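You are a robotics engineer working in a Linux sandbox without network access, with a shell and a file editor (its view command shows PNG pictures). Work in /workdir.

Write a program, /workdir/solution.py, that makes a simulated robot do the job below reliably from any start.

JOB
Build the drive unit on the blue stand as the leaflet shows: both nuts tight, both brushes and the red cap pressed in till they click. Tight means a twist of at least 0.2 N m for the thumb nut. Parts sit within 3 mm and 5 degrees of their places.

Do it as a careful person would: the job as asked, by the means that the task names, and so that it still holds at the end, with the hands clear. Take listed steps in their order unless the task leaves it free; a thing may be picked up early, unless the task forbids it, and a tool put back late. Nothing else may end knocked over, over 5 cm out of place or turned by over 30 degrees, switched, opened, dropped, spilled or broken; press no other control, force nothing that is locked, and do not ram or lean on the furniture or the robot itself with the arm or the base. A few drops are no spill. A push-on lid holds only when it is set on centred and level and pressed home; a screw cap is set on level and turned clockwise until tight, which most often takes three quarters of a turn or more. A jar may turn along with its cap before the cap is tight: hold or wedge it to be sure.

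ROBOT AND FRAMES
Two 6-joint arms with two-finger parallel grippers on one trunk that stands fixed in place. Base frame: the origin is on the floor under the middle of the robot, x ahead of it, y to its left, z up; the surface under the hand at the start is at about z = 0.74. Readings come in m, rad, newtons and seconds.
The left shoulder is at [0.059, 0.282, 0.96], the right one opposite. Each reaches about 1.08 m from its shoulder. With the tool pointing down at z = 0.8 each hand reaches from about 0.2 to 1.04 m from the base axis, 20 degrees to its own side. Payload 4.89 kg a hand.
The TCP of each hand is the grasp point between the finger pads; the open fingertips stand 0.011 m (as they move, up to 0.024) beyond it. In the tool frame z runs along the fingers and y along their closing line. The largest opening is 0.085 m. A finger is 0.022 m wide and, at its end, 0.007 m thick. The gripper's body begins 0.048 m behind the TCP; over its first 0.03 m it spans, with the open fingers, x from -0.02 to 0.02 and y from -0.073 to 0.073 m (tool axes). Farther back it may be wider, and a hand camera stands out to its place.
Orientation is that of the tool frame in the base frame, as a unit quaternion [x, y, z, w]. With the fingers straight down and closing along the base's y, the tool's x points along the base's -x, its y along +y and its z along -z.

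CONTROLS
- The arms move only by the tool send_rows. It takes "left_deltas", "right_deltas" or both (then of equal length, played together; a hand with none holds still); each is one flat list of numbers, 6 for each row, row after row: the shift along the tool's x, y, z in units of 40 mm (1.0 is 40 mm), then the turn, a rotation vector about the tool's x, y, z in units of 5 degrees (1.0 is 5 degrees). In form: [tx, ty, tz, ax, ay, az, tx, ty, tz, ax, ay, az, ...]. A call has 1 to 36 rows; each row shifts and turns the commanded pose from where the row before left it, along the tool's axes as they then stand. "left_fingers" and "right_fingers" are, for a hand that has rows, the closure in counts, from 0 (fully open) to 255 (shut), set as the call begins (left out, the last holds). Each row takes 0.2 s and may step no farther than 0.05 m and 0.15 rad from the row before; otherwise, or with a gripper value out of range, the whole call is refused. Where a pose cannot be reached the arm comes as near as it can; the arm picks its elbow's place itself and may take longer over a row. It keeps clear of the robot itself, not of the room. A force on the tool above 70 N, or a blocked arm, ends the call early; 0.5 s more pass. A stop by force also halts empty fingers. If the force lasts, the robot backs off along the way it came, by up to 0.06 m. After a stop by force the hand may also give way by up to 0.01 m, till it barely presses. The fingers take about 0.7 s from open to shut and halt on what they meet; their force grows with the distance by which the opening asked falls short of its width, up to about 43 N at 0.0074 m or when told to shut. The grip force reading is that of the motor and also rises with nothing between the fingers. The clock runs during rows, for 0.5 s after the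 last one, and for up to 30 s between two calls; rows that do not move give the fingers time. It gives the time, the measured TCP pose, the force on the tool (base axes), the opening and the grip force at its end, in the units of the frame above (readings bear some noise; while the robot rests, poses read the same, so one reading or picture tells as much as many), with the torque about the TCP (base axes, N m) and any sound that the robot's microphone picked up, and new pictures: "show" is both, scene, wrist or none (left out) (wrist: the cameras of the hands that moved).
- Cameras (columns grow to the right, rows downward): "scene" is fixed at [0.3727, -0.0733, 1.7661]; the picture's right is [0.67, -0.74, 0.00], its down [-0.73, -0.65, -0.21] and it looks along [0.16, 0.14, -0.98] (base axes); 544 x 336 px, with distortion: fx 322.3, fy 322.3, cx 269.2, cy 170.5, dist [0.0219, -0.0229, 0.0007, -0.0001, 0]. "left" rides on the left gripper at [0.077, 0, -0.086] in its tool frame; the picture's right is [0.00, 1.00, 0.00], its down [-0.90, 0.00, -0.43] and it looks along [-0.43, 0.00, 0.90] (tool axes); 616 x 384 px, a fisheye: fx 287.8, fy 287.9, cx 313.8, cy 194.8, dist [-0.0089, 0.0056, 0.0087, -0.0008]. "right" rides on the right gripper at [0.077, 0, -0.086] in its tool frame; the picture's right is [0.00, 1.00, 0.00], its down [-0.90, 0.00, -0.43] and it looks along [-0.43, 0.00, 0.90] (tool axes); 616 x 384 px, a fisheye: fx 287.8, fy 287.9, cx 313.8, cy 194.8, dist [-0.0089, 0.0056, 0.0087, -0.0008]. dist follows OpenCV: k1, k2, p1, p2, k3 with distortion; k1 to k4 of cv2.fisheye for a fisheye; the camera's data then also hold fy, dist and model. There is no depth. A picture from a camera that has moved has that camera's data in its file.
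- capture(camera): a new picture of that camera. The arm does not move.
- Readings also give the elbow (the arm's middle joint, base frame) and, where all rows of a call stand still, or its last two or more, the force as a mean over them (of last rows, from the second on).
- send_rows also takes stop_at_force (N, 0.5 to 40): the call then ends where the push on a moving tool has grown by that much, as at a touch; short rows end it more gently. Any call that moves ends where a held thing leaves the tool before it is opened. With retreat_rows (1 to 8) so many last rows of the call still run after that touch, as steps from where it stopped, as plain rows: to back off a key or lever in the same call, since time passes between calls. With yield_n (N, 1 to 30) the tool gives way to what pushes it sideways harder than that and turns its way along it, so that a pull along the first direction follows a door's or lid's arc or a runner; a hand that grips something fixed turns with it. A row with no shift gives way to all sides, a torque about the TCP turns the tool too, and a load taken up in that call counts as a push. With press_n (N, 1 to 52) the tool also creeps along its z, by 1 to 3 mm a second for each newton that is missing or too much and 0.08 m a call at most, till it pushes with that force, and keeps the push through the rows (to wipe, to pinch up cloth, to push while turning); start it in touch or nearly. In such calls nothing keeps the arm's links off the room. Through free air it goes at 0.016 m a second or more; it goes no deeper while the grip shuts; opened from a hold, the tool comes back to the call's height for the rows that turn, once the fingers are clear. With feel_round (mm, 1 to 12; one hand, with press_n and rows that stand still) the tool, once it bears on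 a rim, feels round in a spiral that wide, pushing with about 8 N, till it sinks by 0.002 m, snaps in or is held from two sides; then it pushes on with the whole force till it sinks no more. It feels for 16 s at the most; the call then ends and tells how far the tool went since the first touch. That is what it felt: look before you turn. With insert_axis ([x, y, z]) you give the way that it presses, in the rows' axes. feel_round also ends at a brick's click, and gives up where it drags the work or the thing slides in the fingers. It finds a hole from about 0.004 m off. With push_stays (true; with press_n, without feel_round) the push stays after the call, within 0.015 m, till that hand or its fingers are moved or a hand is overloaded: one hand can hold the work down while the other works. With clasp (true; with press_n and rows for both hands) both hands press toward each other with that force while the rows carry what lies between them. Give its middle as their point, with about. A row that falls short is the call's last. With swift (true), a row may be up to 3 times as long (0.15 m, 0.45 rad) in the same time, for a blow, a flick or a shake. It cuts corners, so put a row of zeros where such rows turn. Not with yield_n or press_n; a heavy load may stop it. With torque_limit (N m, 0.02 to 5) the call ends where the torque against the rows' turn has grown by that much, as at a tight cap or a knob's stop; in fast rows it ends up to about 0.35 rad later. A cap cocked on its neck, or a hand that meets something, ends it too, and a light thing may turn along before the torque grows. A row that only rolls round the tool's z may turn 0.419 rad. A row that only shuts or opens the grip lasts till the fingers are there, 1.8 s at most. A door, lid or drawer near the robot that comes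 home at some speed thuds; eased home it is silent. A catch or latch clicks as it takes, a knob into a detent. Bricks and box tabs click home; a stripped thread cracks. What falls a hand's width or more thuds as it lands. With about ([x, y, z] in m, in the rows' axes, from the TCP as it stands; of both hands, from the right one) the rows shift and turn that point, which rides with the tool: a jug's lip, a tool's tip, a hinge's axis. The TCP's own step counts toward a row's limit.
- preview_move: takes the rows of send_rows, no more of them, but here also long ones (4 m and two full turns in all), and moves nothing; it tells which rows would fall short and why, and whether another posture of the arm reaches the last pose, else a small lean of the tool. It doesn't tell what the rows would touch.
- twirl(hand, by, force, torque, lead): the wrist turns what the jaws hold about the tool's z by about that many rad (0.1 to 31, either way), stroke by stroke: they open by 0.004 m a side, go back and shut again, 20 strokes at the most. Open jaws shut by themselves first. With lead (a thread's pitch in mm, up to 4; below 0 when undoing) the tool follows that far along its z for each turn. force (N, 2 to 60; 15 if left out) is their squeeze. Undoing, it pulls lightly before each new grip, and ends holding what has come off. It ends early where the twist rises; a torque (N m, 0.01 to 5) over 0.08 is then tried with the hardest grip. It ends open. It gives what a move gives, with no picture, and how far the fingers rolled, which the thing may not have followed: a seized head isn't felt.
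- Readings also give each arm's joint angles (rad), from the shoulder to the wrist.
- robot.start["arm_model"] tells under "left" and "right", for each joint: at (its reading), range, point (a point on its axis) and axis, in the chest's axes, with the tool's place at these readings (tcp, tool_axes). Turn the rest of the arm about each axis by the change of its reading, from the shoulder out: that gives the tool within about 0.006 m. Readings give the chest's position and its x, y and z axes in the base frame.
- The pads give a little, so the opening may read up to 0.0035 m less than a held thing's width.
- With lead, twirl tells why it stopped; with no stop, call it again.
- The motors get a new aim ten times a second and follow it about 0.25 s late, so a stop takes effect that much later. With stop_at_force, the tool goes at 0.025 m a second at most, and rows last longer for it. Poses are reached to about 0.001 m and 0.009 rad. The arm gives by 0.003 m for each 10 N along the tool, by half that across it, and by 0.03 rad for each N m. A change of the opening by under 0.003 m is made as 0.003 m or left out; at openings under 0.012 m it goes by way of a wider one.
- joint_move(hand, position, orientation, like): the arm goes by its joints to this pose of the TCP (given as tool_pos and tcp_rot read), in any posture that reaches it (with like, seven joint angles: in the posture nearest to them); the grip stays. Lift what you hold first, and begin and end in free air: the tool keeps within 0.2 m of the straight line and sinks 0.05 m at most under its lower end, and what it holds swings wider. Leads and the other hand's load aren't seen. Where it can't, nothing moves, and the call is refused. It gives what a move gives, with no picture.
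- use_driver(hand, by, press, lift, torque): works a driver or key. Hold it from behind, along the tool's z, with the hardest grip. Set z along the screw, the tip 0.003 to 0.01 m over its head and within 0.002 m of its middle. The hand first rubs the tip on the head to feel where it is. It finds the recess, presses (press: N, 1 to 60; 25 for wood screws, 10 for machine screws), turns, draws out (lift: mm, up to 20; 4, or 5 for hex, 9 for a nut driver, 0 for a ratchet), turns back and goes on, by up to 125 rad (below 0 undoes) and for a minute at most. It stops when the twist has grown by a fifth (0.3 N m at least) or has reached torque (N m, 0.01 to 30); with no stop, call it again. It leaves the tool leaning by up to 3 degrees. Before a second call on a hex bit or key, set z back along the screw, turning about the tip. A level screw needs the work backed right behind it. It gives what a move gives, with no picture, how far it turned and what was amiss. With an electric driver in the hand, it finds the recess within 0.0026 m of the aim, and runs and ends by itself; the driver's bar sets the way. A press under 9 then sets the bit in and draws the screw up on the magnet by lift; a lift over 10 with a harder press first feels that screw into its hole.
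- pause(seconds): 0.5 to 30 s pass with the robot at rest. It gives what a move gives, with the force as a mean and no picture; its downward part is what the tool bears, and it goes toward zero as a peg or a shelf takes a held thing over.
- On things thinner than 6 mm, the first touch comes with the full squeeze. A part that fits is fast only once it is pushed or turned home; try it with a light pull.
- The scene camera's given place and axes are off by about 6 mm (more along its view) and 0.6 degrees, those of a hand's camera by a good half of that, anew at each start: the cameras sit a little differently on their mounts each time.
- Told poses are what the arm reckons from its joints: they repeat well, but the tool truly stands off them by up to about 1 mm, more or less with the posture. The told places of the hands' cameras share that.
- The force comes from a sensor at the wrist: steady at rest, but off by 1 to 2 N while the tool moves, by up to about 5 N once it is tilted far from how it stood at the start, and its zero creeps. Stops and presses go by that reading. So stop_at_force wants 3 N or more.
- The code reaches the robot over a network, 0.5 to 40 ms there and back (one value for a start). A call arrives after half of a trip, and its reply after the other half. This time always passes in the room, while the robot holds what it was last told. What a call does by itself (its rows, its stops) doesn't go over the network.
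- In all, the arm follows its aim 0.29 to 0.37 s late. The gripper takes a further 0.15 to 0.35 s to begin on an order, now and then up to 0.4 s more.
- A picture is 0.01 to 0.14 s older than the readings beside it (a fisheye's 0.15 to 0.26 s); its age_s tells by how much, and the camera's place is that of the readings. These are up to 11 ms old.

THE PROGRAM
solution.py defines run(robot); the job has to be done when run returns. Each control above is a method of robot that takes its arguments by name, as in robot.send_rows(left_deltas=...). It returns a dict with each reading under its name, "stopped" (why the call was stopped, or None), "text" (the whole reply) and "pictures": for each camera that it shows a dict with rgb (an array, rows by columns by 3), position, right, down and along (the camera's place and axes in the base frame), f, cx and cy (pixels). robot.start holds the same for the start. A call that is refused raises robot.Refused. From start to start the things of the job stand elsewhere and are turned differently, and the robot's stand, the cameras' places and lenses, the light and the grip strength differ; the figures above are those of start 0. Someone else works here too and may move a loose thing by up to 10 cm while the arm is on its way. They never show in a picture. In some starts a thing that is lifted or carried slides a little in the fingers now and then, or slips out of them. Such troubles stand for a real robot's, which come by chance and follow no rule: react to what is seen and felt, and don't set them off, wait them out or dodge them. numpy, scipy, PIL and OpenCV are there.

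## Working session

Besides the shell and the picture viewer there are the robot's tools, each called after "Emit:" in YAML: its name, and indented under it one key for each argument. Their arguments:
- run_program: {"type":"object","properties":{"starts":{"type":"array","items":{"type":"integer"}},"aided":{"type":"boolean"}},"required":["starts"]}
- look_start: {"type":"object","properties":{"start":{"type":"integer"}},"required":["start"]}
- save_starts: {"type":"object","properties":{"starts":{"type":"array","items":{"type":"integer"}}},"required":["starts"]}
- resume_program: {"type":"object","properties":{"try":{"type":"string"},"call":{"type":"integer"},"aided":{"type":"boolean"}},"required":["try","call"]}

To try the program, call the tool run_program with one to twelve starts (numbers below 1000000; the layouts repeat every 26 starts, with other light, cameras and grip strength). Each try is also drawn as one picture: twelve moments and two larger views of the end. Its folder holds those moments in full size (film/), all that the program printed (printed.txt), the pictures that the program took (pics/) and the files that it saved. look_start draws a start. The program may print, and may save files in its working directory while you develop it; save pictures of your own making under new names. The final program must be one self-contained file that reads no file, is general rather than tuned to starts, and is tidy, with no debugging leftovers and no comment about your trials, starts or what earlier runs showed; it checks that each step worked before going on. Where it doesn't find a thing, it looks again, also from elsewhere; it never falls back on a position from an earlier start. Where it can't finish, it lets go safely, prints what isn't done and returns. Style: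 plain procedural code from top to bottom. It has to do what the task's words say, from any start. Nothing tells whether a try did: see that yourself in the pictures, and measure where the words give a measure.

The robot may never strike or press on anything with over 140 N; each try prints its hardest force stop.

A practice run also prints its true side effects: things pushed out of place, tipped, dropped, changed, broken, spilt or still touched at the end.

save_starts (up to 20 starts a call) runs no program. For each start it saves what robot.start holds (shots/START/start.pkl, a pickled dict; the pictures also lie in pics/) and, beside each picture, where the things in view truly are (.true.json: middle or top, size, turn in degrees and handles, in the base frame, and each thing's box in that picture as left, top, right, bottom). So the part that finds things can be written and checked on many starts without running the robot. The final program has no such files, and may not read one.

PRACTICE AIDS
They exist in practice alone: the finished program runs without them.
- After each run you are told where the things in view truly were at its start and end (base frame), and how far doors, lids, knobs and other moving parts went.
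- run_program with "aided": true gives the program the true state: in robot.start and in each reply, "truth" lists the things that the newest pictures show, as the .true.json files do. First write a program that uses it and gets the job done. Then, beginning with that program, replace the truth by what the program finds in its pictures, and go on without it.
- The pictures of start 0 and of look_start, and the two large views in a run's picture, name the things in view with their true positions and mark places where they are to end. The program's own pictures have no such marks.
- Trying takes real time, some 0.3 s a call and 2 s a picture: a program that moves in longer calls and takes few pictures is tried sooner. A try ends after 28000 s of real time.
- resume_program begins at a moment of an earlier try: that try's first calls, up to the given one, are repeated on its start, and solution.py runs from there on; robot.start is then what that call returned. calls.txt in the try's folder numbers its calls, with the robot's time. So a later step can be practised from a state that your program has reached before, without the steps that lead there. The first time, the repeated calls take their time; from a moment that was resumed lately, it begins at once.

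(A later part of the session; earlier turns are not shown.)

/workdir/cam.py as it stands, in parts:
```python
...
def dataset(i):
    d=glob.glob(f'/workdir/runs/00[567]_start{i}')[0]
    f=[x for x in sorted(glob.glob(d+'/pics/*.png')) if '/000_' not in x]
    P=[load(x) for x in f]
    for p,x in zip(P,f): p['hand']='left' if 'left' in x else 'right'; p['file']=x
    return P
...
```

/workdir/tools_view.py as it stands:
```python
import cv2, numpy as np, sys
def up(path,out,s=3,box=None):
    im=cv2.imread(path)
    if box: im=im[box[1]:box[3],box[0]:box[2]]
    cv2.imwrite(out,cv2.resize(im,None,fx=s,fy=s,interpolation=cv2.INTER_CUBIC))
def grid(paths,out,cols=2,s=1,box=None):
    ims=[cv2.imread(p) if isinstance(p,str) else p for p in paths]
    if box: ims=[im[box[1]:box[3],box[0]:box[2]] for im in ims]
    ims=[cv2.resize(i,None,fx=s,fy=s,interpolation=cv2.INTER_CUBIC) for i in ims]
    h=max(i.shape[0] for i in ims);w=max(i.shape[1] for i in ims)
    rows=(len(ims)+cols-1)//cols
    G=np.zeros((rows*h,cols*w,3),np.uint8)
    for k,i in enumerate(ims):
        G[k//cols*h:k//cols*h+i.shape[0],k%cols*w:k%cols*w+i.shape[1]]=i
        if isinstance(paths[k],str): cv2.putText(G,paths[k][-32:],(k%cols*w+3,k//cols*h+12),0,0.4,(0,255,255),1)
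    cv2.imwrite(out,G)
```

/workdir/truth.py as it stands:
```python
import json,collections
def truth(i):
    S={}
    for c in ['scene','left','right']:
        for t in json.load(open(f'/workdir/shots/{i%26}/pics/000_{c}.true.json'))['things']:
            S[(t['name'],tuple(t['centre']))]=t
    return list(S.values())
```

View /workdir/view/d.png

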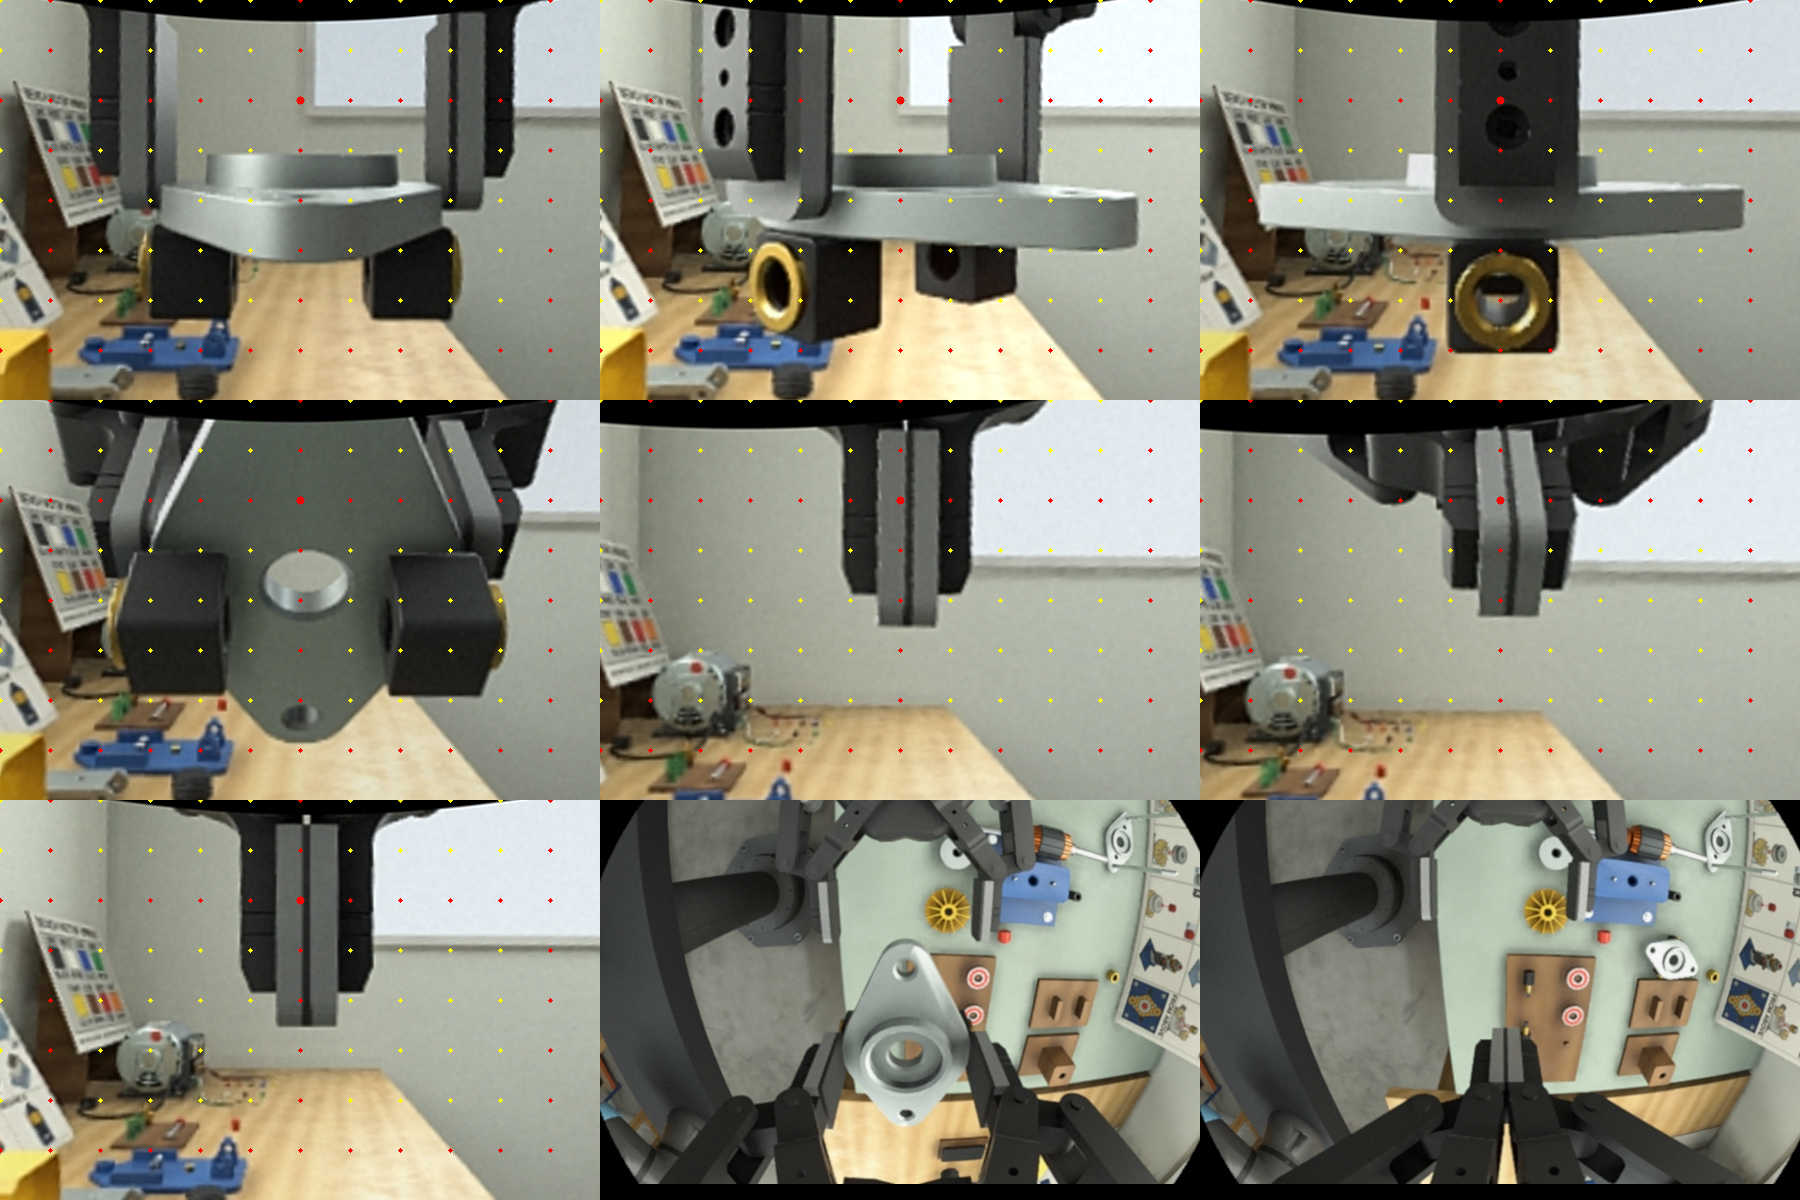

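```bash
cd /workdir
mkdir -p src && cat > src/10_basics.py <<'E'
"""Builds the drive unit on the blue stand, in the order of its leaflet.

Lengths are in millimetres and angles in degrees. A pose is a 4 x 4 matrix in the base frame.
"""
import itertools
from types import SimpleNamespace as Record

import cv2
import numpy as np
from scipy import ndimage
from scipy.spatial import cKDTree
from scipy.spatial.transform import Rotation

cv2.setNumThreads(1)

BENCH = 740.0
HANDS = ("left", "right")
OTHER = {"left": "right", "right": "left"}
SIDE = {"left": 1, "right": -1}
X, Y, Z = np.eye(3)


# ---------------------------------------------------------------- poses

def unit(v):
    v = np.asarray(v, float)
    return v / np.maximum(np.linalg.norm(v, axis=-1, keepdims=True), 1e-9)


def norm(v):
    return np.linalg.norm(v, axis=-1)


def angle_between(a, b):
    return float(np.degrees(np.arccos(np.clip(unit(a) @ unit(b), -1, 1))))


def shift(v):
    pose = np.eye(4)
    pose[:3, 3] = v
    return pose


def turn(rotation_vector, about=(0, 0, 0)):
    pose = np.eye(4)
    pose[:3, :3] = cv2.Rodrigues(np.radians(np.asarray(rotation_vector, float)))[0]
    pose[:3, 3] = about - pose[:3, :3] @ about
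    return pose


def turn_of(pose):
    return np.degrees(cv2.Rodrigues(np.ascontiguousarray(pose[:3, :3]))[0].ravel())


def inverse(pose):
    back = np.eye(4)
    back[:3, :3] = pose[:3, :3].T
    back[:3, 3] = -pose[:3, :3].T @ pose[:3, 3]
    return back


def apply(pose, points):
    return np.asarray(points) @ pose[:3, :3].T + pose[:3, 3]


def frame(origin, z, y=None):
    """The pose at origin with the given z axis, and a y axis as near to y as can be."""
    z = unit(z)
    if y is None:
        y = Y if abs(z[1]) < 0.9 else X
    x = unit(np.cross(y, z))
    pose = shift(origin)
    pose[:3, :3] = np.column_stack([x, np.cross(z, x), z])
    return pose


def heading(degrees):
    return np.array([np.cos(np.radians(degrees)), np.sin(np.radians(degrees)), 0.0])


def between(a, b, share):
    pose = a @ turn(share * turn_of(inverse(a) @ b))
    pose[:3, 3] = a[:3, 3] + share * (b[:3, 3] - a[:3, 3])
    return pose


def thinned(count, most):
    return np.linspace(0, count - 1, min(count, most)).astype(int)


E
cat > src/20_shapes.py <<'E'
# ---------------------------------------------------------------- shapes

AIR, GREEN, WOOD, BLUE, GOLD, COPPER, RED, DARK, PALE = range(9)
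VOXEL = 0.6


def circle(diameter, x=0, y=0, corners=40, start=0):
    angles = np.radians(start + np.arange(corners) * 360 / corners)
    return np.column_stack([np.cos(angles), np.sin(angles)]) * diameter / 2 + (x, y)


def hull(*outlines):
    return cv2.convexHull(np.vstack(outlines).astype(np.float32))[:, 0].astype(float)


def box(length, width, x=0, y=0, radius=0, angle=0):
    corners = np.array([(1, 1), (-1, 1), (-1, -1), (1, -1)]) * (length / 2 - radius, width / 2 - radius) + (x, y)
    if radius:
        corners = hull(*[circle(2 * radius, *corner, corners=20) for corner in corners])
    return corners @ turn(angle * Z)[:2, :2].T


def prism(outline, low, high, colour, taper=1.0, axes=(0, 1, 2)):
    """A convex outline drawn out along the last of the axes. With the colour AIR it cuts a hole."""
    sides = np.roll(outline, -1, 0) - outline
    return Record(outline=outline, middle=outline.mean(0), sides=sides, normals=unit(sides[:, ::-1] * (1, -1)),
                  low=low, high=high, colour=colour, taper=taper, axes=axes)


def rod(diameter, low, high, colour, x=0, y=0, top=None, axes=(0, 1, 2)):
    return prism(circle(diameter, x, y), low, high, colour, (top or diameter) / diameter, axes)


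def prism_scale(solid, height):
    return 1 + (solid.taper - 1) * (height - solid.low) / (solid.high - solid.low)


def paint(solids, coordinates):
    """The colour at the given x, y and z coordinates, which broadcast against each other."""
    colours = np.zeros(np.broadcast(*coordinates).shape, np.uint8)
    for solid in solids:
        u, v, w = (coordinates[axis] for axis in solid.axes)
        planes = solid.normals / np.sum(solid.normals * (solid.outline - solid.middle), 1, keepdims=True)
        gauge = np.max(np.multiply.outer(u - solid.middle[0], planes[:, 0])
                       + np.multiply.outer(v - solid.middle[1], planes[:, 1]), -1)
        colours[gauge <= np.where((w >= solid.low) & (w <= solid.high), prism_scale(solid, w), -1)] = solid.colour
    return colours


def prism_points(solid, flat, height):
    height = np.broadcast_to(height, len(flat)).astype(float)
    flat = solid.middle + (flat - solid.middle) * prism_scale(solid, height)[:, None]
    return np.column_stack([flat, height])[:, np.argsort(solid.axes)]


def prism_normals(solid):
    slope = np.sum(solid.normals * (solid.outline - solid.middle), 1) * (1 - solid.taper) / (solid.high - solid.low)
    return unit(np.column_stack([solid.normals, slope]))[:, np.argsort(solid.axes)]


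def rim_edges(solids, solid, spacing):
    """Edge samples round both ends of a prism: place, tangent, two face normals, way out, sharpness."""
    ends = np.cumsum(norm(solid.sides))
    count = max(12, int(ends[-1] / spacing))
    along = (np.arange(count) + 0.37) * ends[-1] / count
    side = np.searchsorted(ends, along)
    flat = solid.outline[side] + solid.sides[side] * (1 - (ends[side] - along) / norm(solid.sides)[side])[:, None]
    order = np.argsort(solid.axes)
    tangent = np.column_stack([unit(solid.sides)[side], np.zeros(count)])[:, order]
    wall = prism_normals(solid)[side]
    for height, sign in ((solid.low, -1), (solid.high, 1)):
        points = prism_points(solid, flat, height)
        cap = np.tile(sign * Z[order], (count, 1))
        level = np.cross(tangent, Z[order])
        ways = np.array([np.cos(a) * level + np.sin(a) * cap for a in np.radians(np.arange(12) * 30 + 15)])
        around = paint(solids, np.moveaxis(points + 0.12 * ways, -1, 0))
        filled = np.sum(around > 0, 0)
        two_colours = around.max(0) != np.where(around > 0, around, 99).min(0)
        keep = (filled > 0) & (filled < 12) & ((filled < 6) | two_colours)
        out = unit(np.sum(ways * (around == 0)[..., None], 0))
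        flip = -1 if solid.colour == AIR else 1
        yield np.column_stack([points, tangent, flip * wall, cap, out, np.ones(count)])[keep]


def side_edges(solids, solid, spacing):
    """Edge samples along a prism's side. Those that aren't sharp count only where they form the outline."""
    count = max(1, round((solid.high - solid.low) / spacing))
    heights = solid.low + (np.arange(count) + 0.5) * (solid.high - solid.low) / count
    flat = np.tile(solid.outline, (count, 1))
    heights = np.repeat(heights, len(solid.outline))
    points = prism_points(solid, flat, heights)
    tangent = unit(prism_points(solid, flat, heights + 1) - points)
    normals = prism_normals(solid) * (-1 if solid.colour == AIR else 1)
    first, second = np.tile(normals, (count, 1)), np.tile(np.roll(normals, 1, 0), (count, 1))
    out = unit(first + second)
    keep = (paint(solids, (points + 0.2 * out).T) == AIR) & (paint(solids, (points - 0.2 * out).T) != AIR)
    return np.column_stack([points, tangent, first, second, out, np.sum(first * second, 1) < 0.8])[keep]


def make_shape(solids, spacing=2.0):
    """Voxels to tell what hides what, edge samples to fit to pictures, and coloured surface points."""
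    corners = np.vstack([prism_points(solid, solid.outline, height)
                         for solid in solids if solid.colour != AIR for height in (solid.low, solid.high)])
    low, high = corners.min(0), corners.max(0)
    origin = low - 1.5 * VOXEL
    grid = paint(solids, np.ix_(*[np.arange(a, b + 2 * VOXEL, VOXEL) for a, b in zip(origin, high)]))
    cells = np.argwhere((grid > 0) & ~ndimage.binary_erosion(grid > 0))
    cells = np.random.default_rng(0).permutation(cells)
    _, first = np.unique((cells * VOXEL // spacing) @ (1, 1e3, 1e6), return_index=True)
    cells = cells[np.sort(first)]
    edges = np.vstack([block for solid in solids
                       for block in (*rim_edges(solids, solid, spacing), side_edges(solids, solid, spacing))])
    middle = (low + high) / 2
    return Record(grid=grid, origin=origin, low=low, high=high, middle=middle, radius=norm(corners - middle).max(),
                  corners=corners, skin=origin + cells * VOXEL, colours=grid[tuple(cells.T)],
                  points=edges[:, 0:3], tangents=edges[:, 3:6], faces=(edges[:, 6:9], edges[:, 9:12]),
                  outward=edges[:, 12:15], sharp=edges[:, 15] > 0)


def colour_at(shape, points):
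    cells = ((points - shape.origin) / VOXEL + 0.5).astype(np.int32)
    return shape.grid.ravel()[np.ravel_multi_index(np.moveaxis(cells, -1, 0), shape.grid.shape, mode="clip")]


def hidden_by(shape, points, eye, first=1.0):
    """Which points the shape hides from the eye, all given in the shape's own frame."""
    ways = unit(eye - points)
    safe = np.where(np.abs(ways) < 1e-6, 1e-6, ways)
    a, b = (shape.low - points) / safe, (shape.high - points) / safe
    enter, leave = np.maximum(np.minimum(a, b).max(1), first), np.maximum(a, b).min(1)
    hidden = leave > enter
    if hidden.any():
        enter, leave = enter[hidden, None], leave[hidden, None]
        steps = enter + (leave - enter) * np.linspace(0, 1, int(np.clip((leave - enter).max() / 2, 6, 32))) ** 1.5
        hidden[hidden] = colour_at(shape, points[hidden, None] + ways[hidden, None] * steps[..., None]).any(1)
    return hidden


E
cat > src/25_parts.py <<'E'
# ---------------------------------------------------------------- the kit

ROD = 38.0
SIDEWAYS = (1, 2, 0)
BOTH = (-1, 1)


def flange(tip):
    return hull(circle(56, corners=60), circle(tip, 0, ROD), circle(tip, 0, -ROD))


def kit_solids(v):
    """Every part with its z along the motor's axis, from its lowest face up; a brush from its tip back."""
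    return {
        "stand": [prism(box(v('sw', 116), v('sl', 110)), 0, v('sp', 6), BLUE), prism(box(v('bw', 44), v('bl', 100), radius=v('br', 8)), 5, v('sh', 44), BLUE),
                  *[rod(v('bd', 13), v('sp', 6), v('bh', 10), PALE, v('bx', 46) * a, v('by', 42) * b) for a in BOTH for b in BOTH],
                  *[rod(v('dd', 5), v('sh', 44), v('dh', 52), PALE, 0, v('dy', 24) * a) for a in BOTH],
                  rod(v('hd', 14), 8, v('sh', 44), AIR)],
        "shield": [prism(flange(22), 0, v('ep', 10), PALE), rod(v('er', 37), v('ep', 10), v('eh', 17), PALE),
                   rod(v('pd', 31), v('pz', 8), v('eh', 17), AIR), rod(v('ec', 14), 0, v('pz', 8), AIR),
                   *[rod(v('ed', 6), 0, v('ep', 10), AIR, 0, v('edy', 24) * a) for a in BOTH],
                   *[rod(v('rd', 6), v('ep', 10), v('rh', 126), PALE, 0, v('ry', 38) * a) for a in BOTH]],
        "field": [prism(flange(18), 0, v('fh', 40), DARK), rod(v('fb', 42), 0, v('fh', 40), AIR),
                  *[rod(v('fd', 7.5), 0, v('fh', 40), AIR, 0, v('fy', 38) * a) for a in BOTH],
                  *[prism(box(v('cw', 6), v('cl', 9), v('cr', 25), angle=a + b), v('fh', 40), v('ch', 45), COPPER)
                    for a in (0, 180) for b in (-36, -18, 0, 18, 36)]],
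        "armature": [rod(v('ad', 10), v('a0', 0), 204, PALE), rod(v('a1d', 14), v('a1', 48), v('a2', 54), PALE),
                     rod(v('a2d', 26), v('a2', 54), v('a3', 58), COPPER, top=v('a3d', 35)), rod(v('a3d', 35), v('a3', 58), v('a4', 66), COPPER),
                     rod(v('a4d', 39), v('a4', 66), v('a5', 96), DARK), rod(v('a3d', 35), v('a5', 96), v('a6', 103), COPPER),
                     rod(v('a3d', 35), v('a6', 103), v('a7', 107), COPPER, top=v('a2d', 26)), rod(v('a7d', 24), v('a7', 107), v('a8', 129), COPPER)],
        "bracket": [*[prism(box(v('kl', 14), v('kw', 17), v('kx', 21) * a), v('k0', 0), v('k1', 17), DARK) for a in BOTH],
                    rod(v('kr', 15), 28, 29, GOLD, 0, v('kz', 8.5), axes=SIDEWAYS), rod(v('kr', 15), -29, -28, GOLD, 0, v('kz', 8.5), axes=SIDEWAYS),
                    rod(v('kb', 9), -29, 29, AIR, 0, v('kz', 8.5), axes=SIDEWAYS),
                    prism(flange(22), v('k1', 17), v('k2', 25), PALE), rod(v('kring', 37), v('k2', 25), 32, PALE),
                    rod(v('kp', 31), v('kpz', 23), 32, AIR), rod(v('kc', 14), v('k1', 17), v('kpz', 23), AIR),
                    *[rod(v('kd', 7.5), v('k1', 17), v('k2', 25), AIR, 0, v('ky', 38) * a) for a in BOTH]],
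        "bearing": [rod(30, 0, 9, PALE), rod(v('b1', 25), 0, 9, RED), rod(v('b2', 15), 0, 9, PALE), rod(v('b3', 11), 0, 9, AIR)],
        "short sleeve": [rod(v('ssd', 13), 0, v('ssh', 27), DARK), rod(v('ssb', 7.5), 0, v('ssh', 27), AIR)],
        "long sleeve": [rod(v('lsd', 13), 0, v('lsh', 35), PALE), rod(v('lsb', 7.5), 0, v('lsh', 35), AIR)],
        "washer": [rod(v('wd', 18), 0, 2.4, PALE), rod(v('wb', 7.5), 0, 2.4, AIR)],
        "nut": [rod(v('n1', 14), 0, v('nz', 5), GOLD), rod(v('n2', 24.5), v('nz', 5), v('nh', 15), GOLD), rod(v('nb', 7), 0, v('nh', 15), AIR)],
        "brush": [prism(box(v('u0', 5.5), v('u0', 5.5)), 0, v('u1', 8), DARK), rod(v('ud', 8), v('u1', 8), v('u2', 20), GOLD),
                  prism(circle(v('uc', 16), corners=6), v('u2', 20), v('u3', 36), DARK)],
        "collar": [rod(v('cd', 18), 0, v('cH', 15), GOLD), rod(v('cb', 11), 0, v('cH', 15), AIR)],
        "fan": [rod(v('Fd', 56), 0, v('Fp', 2), GOLD), rod(v('Fh', 18), 2, 12, GOLD),
                *[prism(box(19.5, 1.5, 18.2, angle=a), 2, 12, GOLD) for a in range(0, 360, 30)], rod(v('Fb', 11), 0, 12, AIR)],
        "pulley": [rod(40, 0, v('P1', 3), PALE), rod(40, v('P1', 3), 9, PALE, top=v('Pg', 28)), rod(v('Pg', 28), 9, 18 - v('P1', 3), PALE, top=40),
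                   rod(40, 18 - v('P1', 3), 18, PALE), rod(v('Pb', 11), 0, 18, AIR)],
        "cap": [rod(v('Cd', 16), 0, v('C1', 14), RED), rod(v('Cd', 16), v('C1', 14), v('C2', 18), RED, top=v('Ct', 10)), rod(v('Cb', 10.5), 0, 12, AIR)],
    }


SHAPES = {}


def build_shapes():
    for name, solids in kit_solids(lambda k, d: d).items():
        SHAPES[name] = make_shape(solids, 4.0 if name == "stand" else 2.0)


E
cat > src/30_camera.py <<'E'
# ---------------------------------------------------------------- pictures

NOMINAL_MOUNT = np.array([[0, -0.9028, -0.4301, 76.9], [1, 0, 0, 0], [0, -0.4301, 0.9028, -85.8], [0, 0, 0, 1]])


def tip_reach(opening):
    """How far the fingertips stand beyond the TCP."""
    return np.sqrt(57.15 ** 2 - (opening / 2 - 6) ** 2) - 33


def hand_boxes(opening):
    """The hand as boxes in the tool frame: lowest corners and highest corners."""
    half, tip = opening / 2, tip_reach(opening)
    finger = [(-11, half, tip - 38, 11, half + 7, tip), (-8, half, tip - 38, 8, half + 13, tip - 6),
              (-15, half, tip - 60, 15, half + 31, tip - 38), (-20, 0.5 * half, -62, 20, 50 + 0.56 * half, tip - 58)]
    mirrored = [(a, -e, c, d, -b, f) for a, b, c, d, e, f in finger]
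    body = [(-20, -60 - 0.32 * half, -100, 20, 60 + 0.32 * half, -56), (-16, -30, -100, 16, 30, -48),
            (-38, -38, -200, 38, 38, -99), (-56, -17, -121, -20, 17, -82), (38, -15, -126, 100, 15, -82)]
    boxes = np.array(finger + mirrored + body, float)
    return boxes[:, :3], boxes[:, 3:]


def project(view, points):
    local = (points - view.pose[:3, 3]) @ view.pose[:3, :3]
    aside = np.maximum(np.hypot(local[..., 0], local[..., 1]), 1e-9)
    angle = np.arctan2(aside, local[..., 2])
    square = np.minimum(angle, 1.4) ** 2
    k = view.distortion
    radius = angle * (1 + square * (k[0] + square * (k[1] + square * (k[2] + square * k[3]))))
    return local[..., :2] * (radius / aside)[..., None] * view.focal + view.centre


def sight_lines(view, pixels):
    flat = (np.asarray(pixels, float) - view.centre) / view.focal
    radius = np.maximum(norm(flat), 1e-9)
    angle, k = radius, view.distortion
    for _ in range(4):
        square = angle ** 2
        angle = radius / (1 + square * (k[0] + square * (k[1] + square * (k[2] + square * k[3]))))
    local = np.concatenate([flat * (np.sin(angle) / radius)[..., None], np.cos(angle)[..., None]], -1)
    return local @ view.pose[:3, :3].T


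def free_pixels(view, opening):
    """The part of a picture that shows neither the lens's dark rim nor the hand itself."""
    free = np.zeros(view.image.shape[:2], np.uint8)
    cv2.circle(free, tuple(int(c) for c in view.centre), int(1.07 * view.focal[0]), 1, -1)
    free[:3], free[-3:], free[:, :3], free[:, -3:] = 0, 0, 0, 0
    lows, highs = hand_boxes(opening)
    for low, high in zip(lows[:-3], highs[:-3]):
        corners = np.array(list(itertools.product(*zip(low - 0.7, high + 0.7))))
        pixels = project(view, apply(view.tool, corners))
        cv2.fillConvexPoly(free, cv2.convexHull(np.round(pixels).astype(np.int32)), 0)
    return free


def make_view(picture, hand, place, opening, mount):
    """A hand camera's picture with its pose. The camera's axes are told more finely than the tool's."""
    tool = shift(place)
    told = np.column_stack([picture["right"], picture["down"], picture["along"]])
    tool[:3, :3] = Rotation.from_matrix(told @ NOMINAL_MOUNT[:3, :3].T).as_matrix()
    view = Record(hand=hand, tool=tool, pose=tool @ mount, opening=opening,
                  focal=np.array([picture["f"], picture["fy"]]), centre=np.array([picture["cx"], picture["cy"]]),
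                  distortion=np.array(picture["dist"], float), colours=None, ridges=None,
                  image=cv2.GaussianBlur(np.asarray(picture["rgb"], np.float32), (0, 0), 0.7))
    view.free = free_pixels(view, opening)
    return view


def look_up(layers, pixels, layer=None):
    columns = np.clip((pixels[..., 0] + 0.5).astype(np.int32), 0, layers.shape[-1] - 1)
    rows = np.clip((pixels[..., 1] + 0.5).astype(np.int32), 0, layers.shape[-2] - 1)
    return layers[rows, columns] if layer is None else layers[layer, rows, columns]


E
cat > src/40_fit.py <<'E'
# ---------------------------------------------------------------- fitting a shape to pictures

def in_sight(view, points, others):
    seen = look_up(view.free, project(view, points)) > 0
    for thing in others:
        if seen.any():
            back = inverse(thing.pose)
            seen[seen] = ~hidden_by(SHAPES[thing.kind], apply(back, points[seen]), apply(back, view.pose[:3, 3]), 3.0)
    return seen


def visible_edges(shape, pose, view, others=(), most=220):
    """The numbers of the shape's edge samples that show in a view."""
    eye = apply(inverse(pose), view.pose[:3, 3])
    first, second = (np.einsum("ij,ij->i", face, eye - shape.points) > 0 for face in shape.faces)
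    chosen = np.flatnonzero(np.where(shape.sharp, True, first != second))
    chosen = chosen[thinned(len(chosen), 2 * most)]
    lifted = shape.points[chosen] + 0.7 * shape.outward[chosen]
    shown = ~hidden_by(shape, lifted, eye)
    chosen = chosen[shown][in_sight(view, apply(pose, lifted[shown]), others)]
    return chosen[thinned(len(chosen), most)]


def edge_lines(shape, pose, view, chosen):
    """For edge samples: their places, pixels, normals in the picture, and pixels across per millimetre moved."""
    points = apply(pose, shape.points[chosen])
    pixels = project(view, points + np.vstack([np.zeros(3), 0.1 * np.eye(3)])[:, None])
    slopes = (pixels[1:] - pixels[0]) / 0.1
    along = np.einsum("kij,ik->ij", slopes, shape.tangents[chosen] @ pose[:3, :3].T)
    across = unit(along[:, ::-1] * (1, -1))
    return points, pixels[0], across, np.einsum("kij,ij->ik", slopes, across)


def nearest_steps(view, pixels, across, reach):
    """How far along its normal the picture steps near each pixel, and how clear that step is (0 to 1)."""
    step = 0.5 if reach < 3 else 1.0
    offsets = np.arange(-np.ceil(reach / step) - 2, np.ceil(reach / step) + 3) * step
    line = pixels[:, None] + across[:, None] * offsets[:, None]
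    aside = (across[:, ::-1] * (1, -1))[:, None]
    profile = sum(cv2.remap(view.image, (line + side * aside).astype(np.float32), None, cv2.INTER_LINEAR,
                            borderMode=cv2.BORDER_REPLICATE) for side in (-1, 0, 1)) / 3
    change = (profile[:, 2:] - profile[:, :-2]) / (2 * step)
    grey = change.mean(-1)
    strength = np.sqrt(grey ** 2 + 2 * np.sum((change - grey[..., None]) ** 2, -1))
    before, here, after = strength[:, :-2], strength[:, 1:-1], strength[:, 2:]
    merit = np.where((here >= before) & (here > after), here / (here + 8), 0) * np.exp(-0.7 * (offsets[2:-2] / reach) ** 2)
    rows, best = np.arange(len(pixels)), merit.argmax(1)
    before, here, after = before[rows, best], here[rows, best], after[rows, best]
    fine = np.clip(0.5 * (after - before) / np.maximum(2 * here - before - after, 1e-6), -0.5, 0.5)
    return offsets[2:-2][best] + fine * step, np.where(merit[rows, best] > 0, np.clip((here - 1.5) / 4, 0, 1), 0)


def edge_equations(shape, pose, view, chosen, reach, about):
    """Rows of least squares for a small shift and turn (degrees, about a point) of the shape."""
    points, pixels, across, slopes = edge_lines(shape, pose, view, chosen)
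    misses, clarity = nearest_steps(view, pixels, across, reach)
    return np.hstack([slopes, np.radians(np.cross(points - about, slopes))]), misses, clarity


def robust_solve(rows, misses, weights, scale, prior, pull):
    answer = np.zeros(rows.shape[1])
    for spread in (2 * scale, scale, scale):
        trust = weights / (1 + ((misses - rows @ answer) / spread) ** 2) ** 2
        answer = np.linalg.solve((rows.T * trust) @ rows + prior, (rows.T * trust) @ misses + prior @ pull)
    return answer


FREE = (20, 20, 20, 40, 40, 40)
FLAT = (20, 20, 0.01, 0.01, 0.01, 40)
LEVEL = (20, 20, 20, 0.01, 0.01, 40)


def fit(kind, pose, views, others=(), reaches=(4, 3, 2, 1.5), slack=FREE, axes=np.eye(3)):
    """The pose at which a shape's edges lie best on the pictures' edges.

    slack tells how far it is likely to be off the given pose, along and about the given axes.
    """
    shape, start = SHAPES[kind], pose
    both = np.kron(np.eye(2), axes)
    prior = both @ np.diag(4 / np.square(slack, dtype=float)) @ both.T
    for reach in reaches:
        chosen = [(view, visible_edges(shape, pose, view, others)) for view in views]
        for _ in range(2):
            middle = apply(pose, shape.middle)
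            blocks = [edge_equations(shape, pose, view, edges, reach, middle) for view, edges in chosen if len(edges)]
            if not blocks:
                return pose
            rows, misses, clarity = (np.concatenate(column) for column in zip(*blocks))
            pull = np.r_[apply(start, shape.middle) - middle, turn_of(start @ inverse(pose))]
            change = robust_solve(rows, misses, clarity, 0.5 * reach, prior, pull)
            pose = shift(change[:3]) @ turn(change[3:], middle) @ pose
    return pose


def edge_match(kind, pose, views, others=()):
    """The share of a shape's visible edges that the pictures bear out."""
    shape, hits = SHAPES[kind], [np.zeros(6)]
    for view in views:
        chosen = visible_edges(shape, pose, view, others)
        if len(chosen):
            _, pixels, across, _ = edge_lines(shape, pose, view, chosen)
            misses, clarity = nearest_steps(view, pixels, across, 2)
            hits.append(clarity * np.exp(-0.5 * (misses / 0.9) ** 2))
    return float(np.concatenate(hits).mean())


def fit_mount(views, mount, stand):
    """Where the camera truly sits on the hand, from views of the stand from several sides."""
    shape = SHAPES["stand"]
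    prior = np.diag(4 / np.square(np.r_[20, 20, 0.01, 0.01, 0.01, 20, 3, 3, 3, 0.5, 0.5, 0.5]))
    for reach in (9, 7, 5, 4, 3, 2, 2, 1.5, 1.5):
        blocks = []
        for view in views:
            chosen = visible_edges(shape, stand, view, most=400)
            rows, misses, clarity = edge_equations(shape, stand, view, chosen, reach, stand[:3, 3])
            swing = rows[:, 3:] + np.radians(np.cross(stand[:3, 3] - view.pose[:3, 3], rows[:, :3]))
            axes = view.pose[:3, :3]
            blocks.append((np.hstack([rows, -rows[:, :3] @ axes, -swing @ axes]), misses, clarity))
        rows, misses, clarity = (np.concatenate(column) for column in zip(*blocks))
        back = inverse(mount) @ NOMINAL_MOUNT
        change = robust_solve(rows, misses, clarity, 0.5 * reach, prior, np.r_[np.zeros(6), back[:3, 3], turn_of(back)])
        stand = shift(change[:3]) @ turn(change[3:6], stand[:3, 3]) @ stand
        mount = mount @ shift(change[6:9]) @ turn(change[9:])
        for view in views:
            view.pose = view.tool @ mount
    return mount, stand


E
cat > build.sh <<'E'
cat /workdir/src/[0-9]*.py > /workdir/core.py
E
cat > dev.py <<'E'
import os; os.environ['OPENBLAS_NUM_THREADS']='1'; os.system('sh /workdir/build.sh')
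from core import *
import core, cam, pickle, time, glob
from truth import truth
from tools_view import grid
NAME={'end shield':'shield','field stack':'field','motor armature':'armature','brush bracket':'bracket','ball bearing':'bearing','thick washer':'washer','shaft collar':'collar','cooling fan':'fan','belt pulley':'pulley','thumb nut':'nut','carbon brush':'brush'}
def raw_views(i,mounts=None):
    "survey+calibration views; tcp reconstructed from told camera pose"
    V=[]
    for p in cam.dataset(i):
        R=cam.Rc(p)@NOMINAL_MOUNT[:3,:3].T
        v=make_view(p,p['hand'],p['position']*1000-R@NOMINAL_MOUNT[:3,3],85,mounts[p['hand']] if mounts else NOMINAL_MOUNT);v.file=p['file'];V.append(v)
    return V
def draw(view,items,s=3,box=None,others=(),margin=12,size=None):
    "items: (kind,pose); returns BGR crop with edge dots"
    P=[]
    for kind,pose in items:
        sh=SHAPES[kind];ch=visible_edges(sh,pose,view,others,most=500);P.append(project(view,apply(pose,sh.points[ch])))
    if box is None:
        A=np.vstack([project(view,apply(p,SHAPES[k].corners)) for k,p in items]);c=(A.min(0)+A.max(0))/2;r=(A.max(0)-A.min(0)).max()/2+margin
        box=[int(x) for x in (*(c-r),*(c+r))]
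    if size: s=size/max(box[2]-box[0],box[3]-box[1])
    M=np.array([[s,0,-s*box[0]],[0,s,-s*box[1]]],float)
    im=cv2.warpAffine(view.image,M,(int(s*(box[2]-box[0])),int(s*(box[3]-box[1]))),flags=cv2.INTER_CUBIC)
    im=np.clip(im,0,255).astype(np.uint8)[:,:,::-1].copy()
    for k,p in enumerate(P):
        for q in p: cv2.circle(im,(int(round((q[0]-box[0])*s)),int(round((q[1]-box[1])*s))),1 if s>2 else 0,[(255,0,255),(0,0,255),(255,255,0),(0,255,0)][k%4],-1)
    return im
def rough_stand(V):
    B=[]
    for v in V[:24]:
        im=v.image[:240];r,c=np.nonzero((im[...,2]>1.45*im[...,0]+10)&(im[...,2]>1.15*im[...,1]))
        if len(r):
            d=sight_lines(v,np.c_[c,r]);o=v.pose[:3,3];P=o+d*((755-o[2])/d[:,2:]);B.append(P[(P[:,0]<800)&(P[:,0]>450)&(abs(P[:,1]-30)<250)&(norm(P[:,:2]-o[:2])<170)])
    return np.median(np.concatenate(B),0)
E
cat > t1.py <<'E'
from dev import *
t=time.time();build_shapes();print(time.time()-t,{k:(len(s.points),len(s.skin)) for k,s in SHAPES.items()})
V=raw_views(2);c=rough_stand(V)
W=V[24:31]
best=max((edge_match('stand',p,W[:1]),k,p) for k,p in enumerate(fit('stand',shift([c[0],c[1],740])@turn((90+a)*Z),W[:1],reaches=(14,10,7,4,2),slack=FLAT) for a in (-15,0,15)))
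print(best[0])
t=time.time();m,s=fit_mount(W,NOMINAL_MOUNT,best[2]);print(time.time()-t,s[:3,3],m[:3,3],turn_of(inverse(NOMINAL_MOUNT)@m),edge_match('stand',s,W))
grid([draw(v,[('stand',s)],size=520) for v in W[:6]],'view/d.png',3)
E
python3 t1.py
```

```text
0.6347465515136719 {'stand': (1378, 2580), 'shield': (6216, 4155), 'field': (4076, 6000), 'armature': (4715, 3790), 'bracket': (2412, 3454), 'bearing': (572, 632), 'short sleeve': (1184, 494), 'long sleeve': (1504, 634), 'washer': (160, 152), 'nut': (721, 551), 'brush': (400, 434), 'collar': (730, 472), 'fan': (1005, 2350), 'pulley': (1147, 1574), 'cap': (716, 492)}
0.5947389637782732
0.12231659889221191 [613.71373098  51.07560125 739.98003463] [ 78.78385726   0.6491229  -90.89555226] [ 0.31216027 -0.08249147  0.19941955] 0.7144227438531395
```

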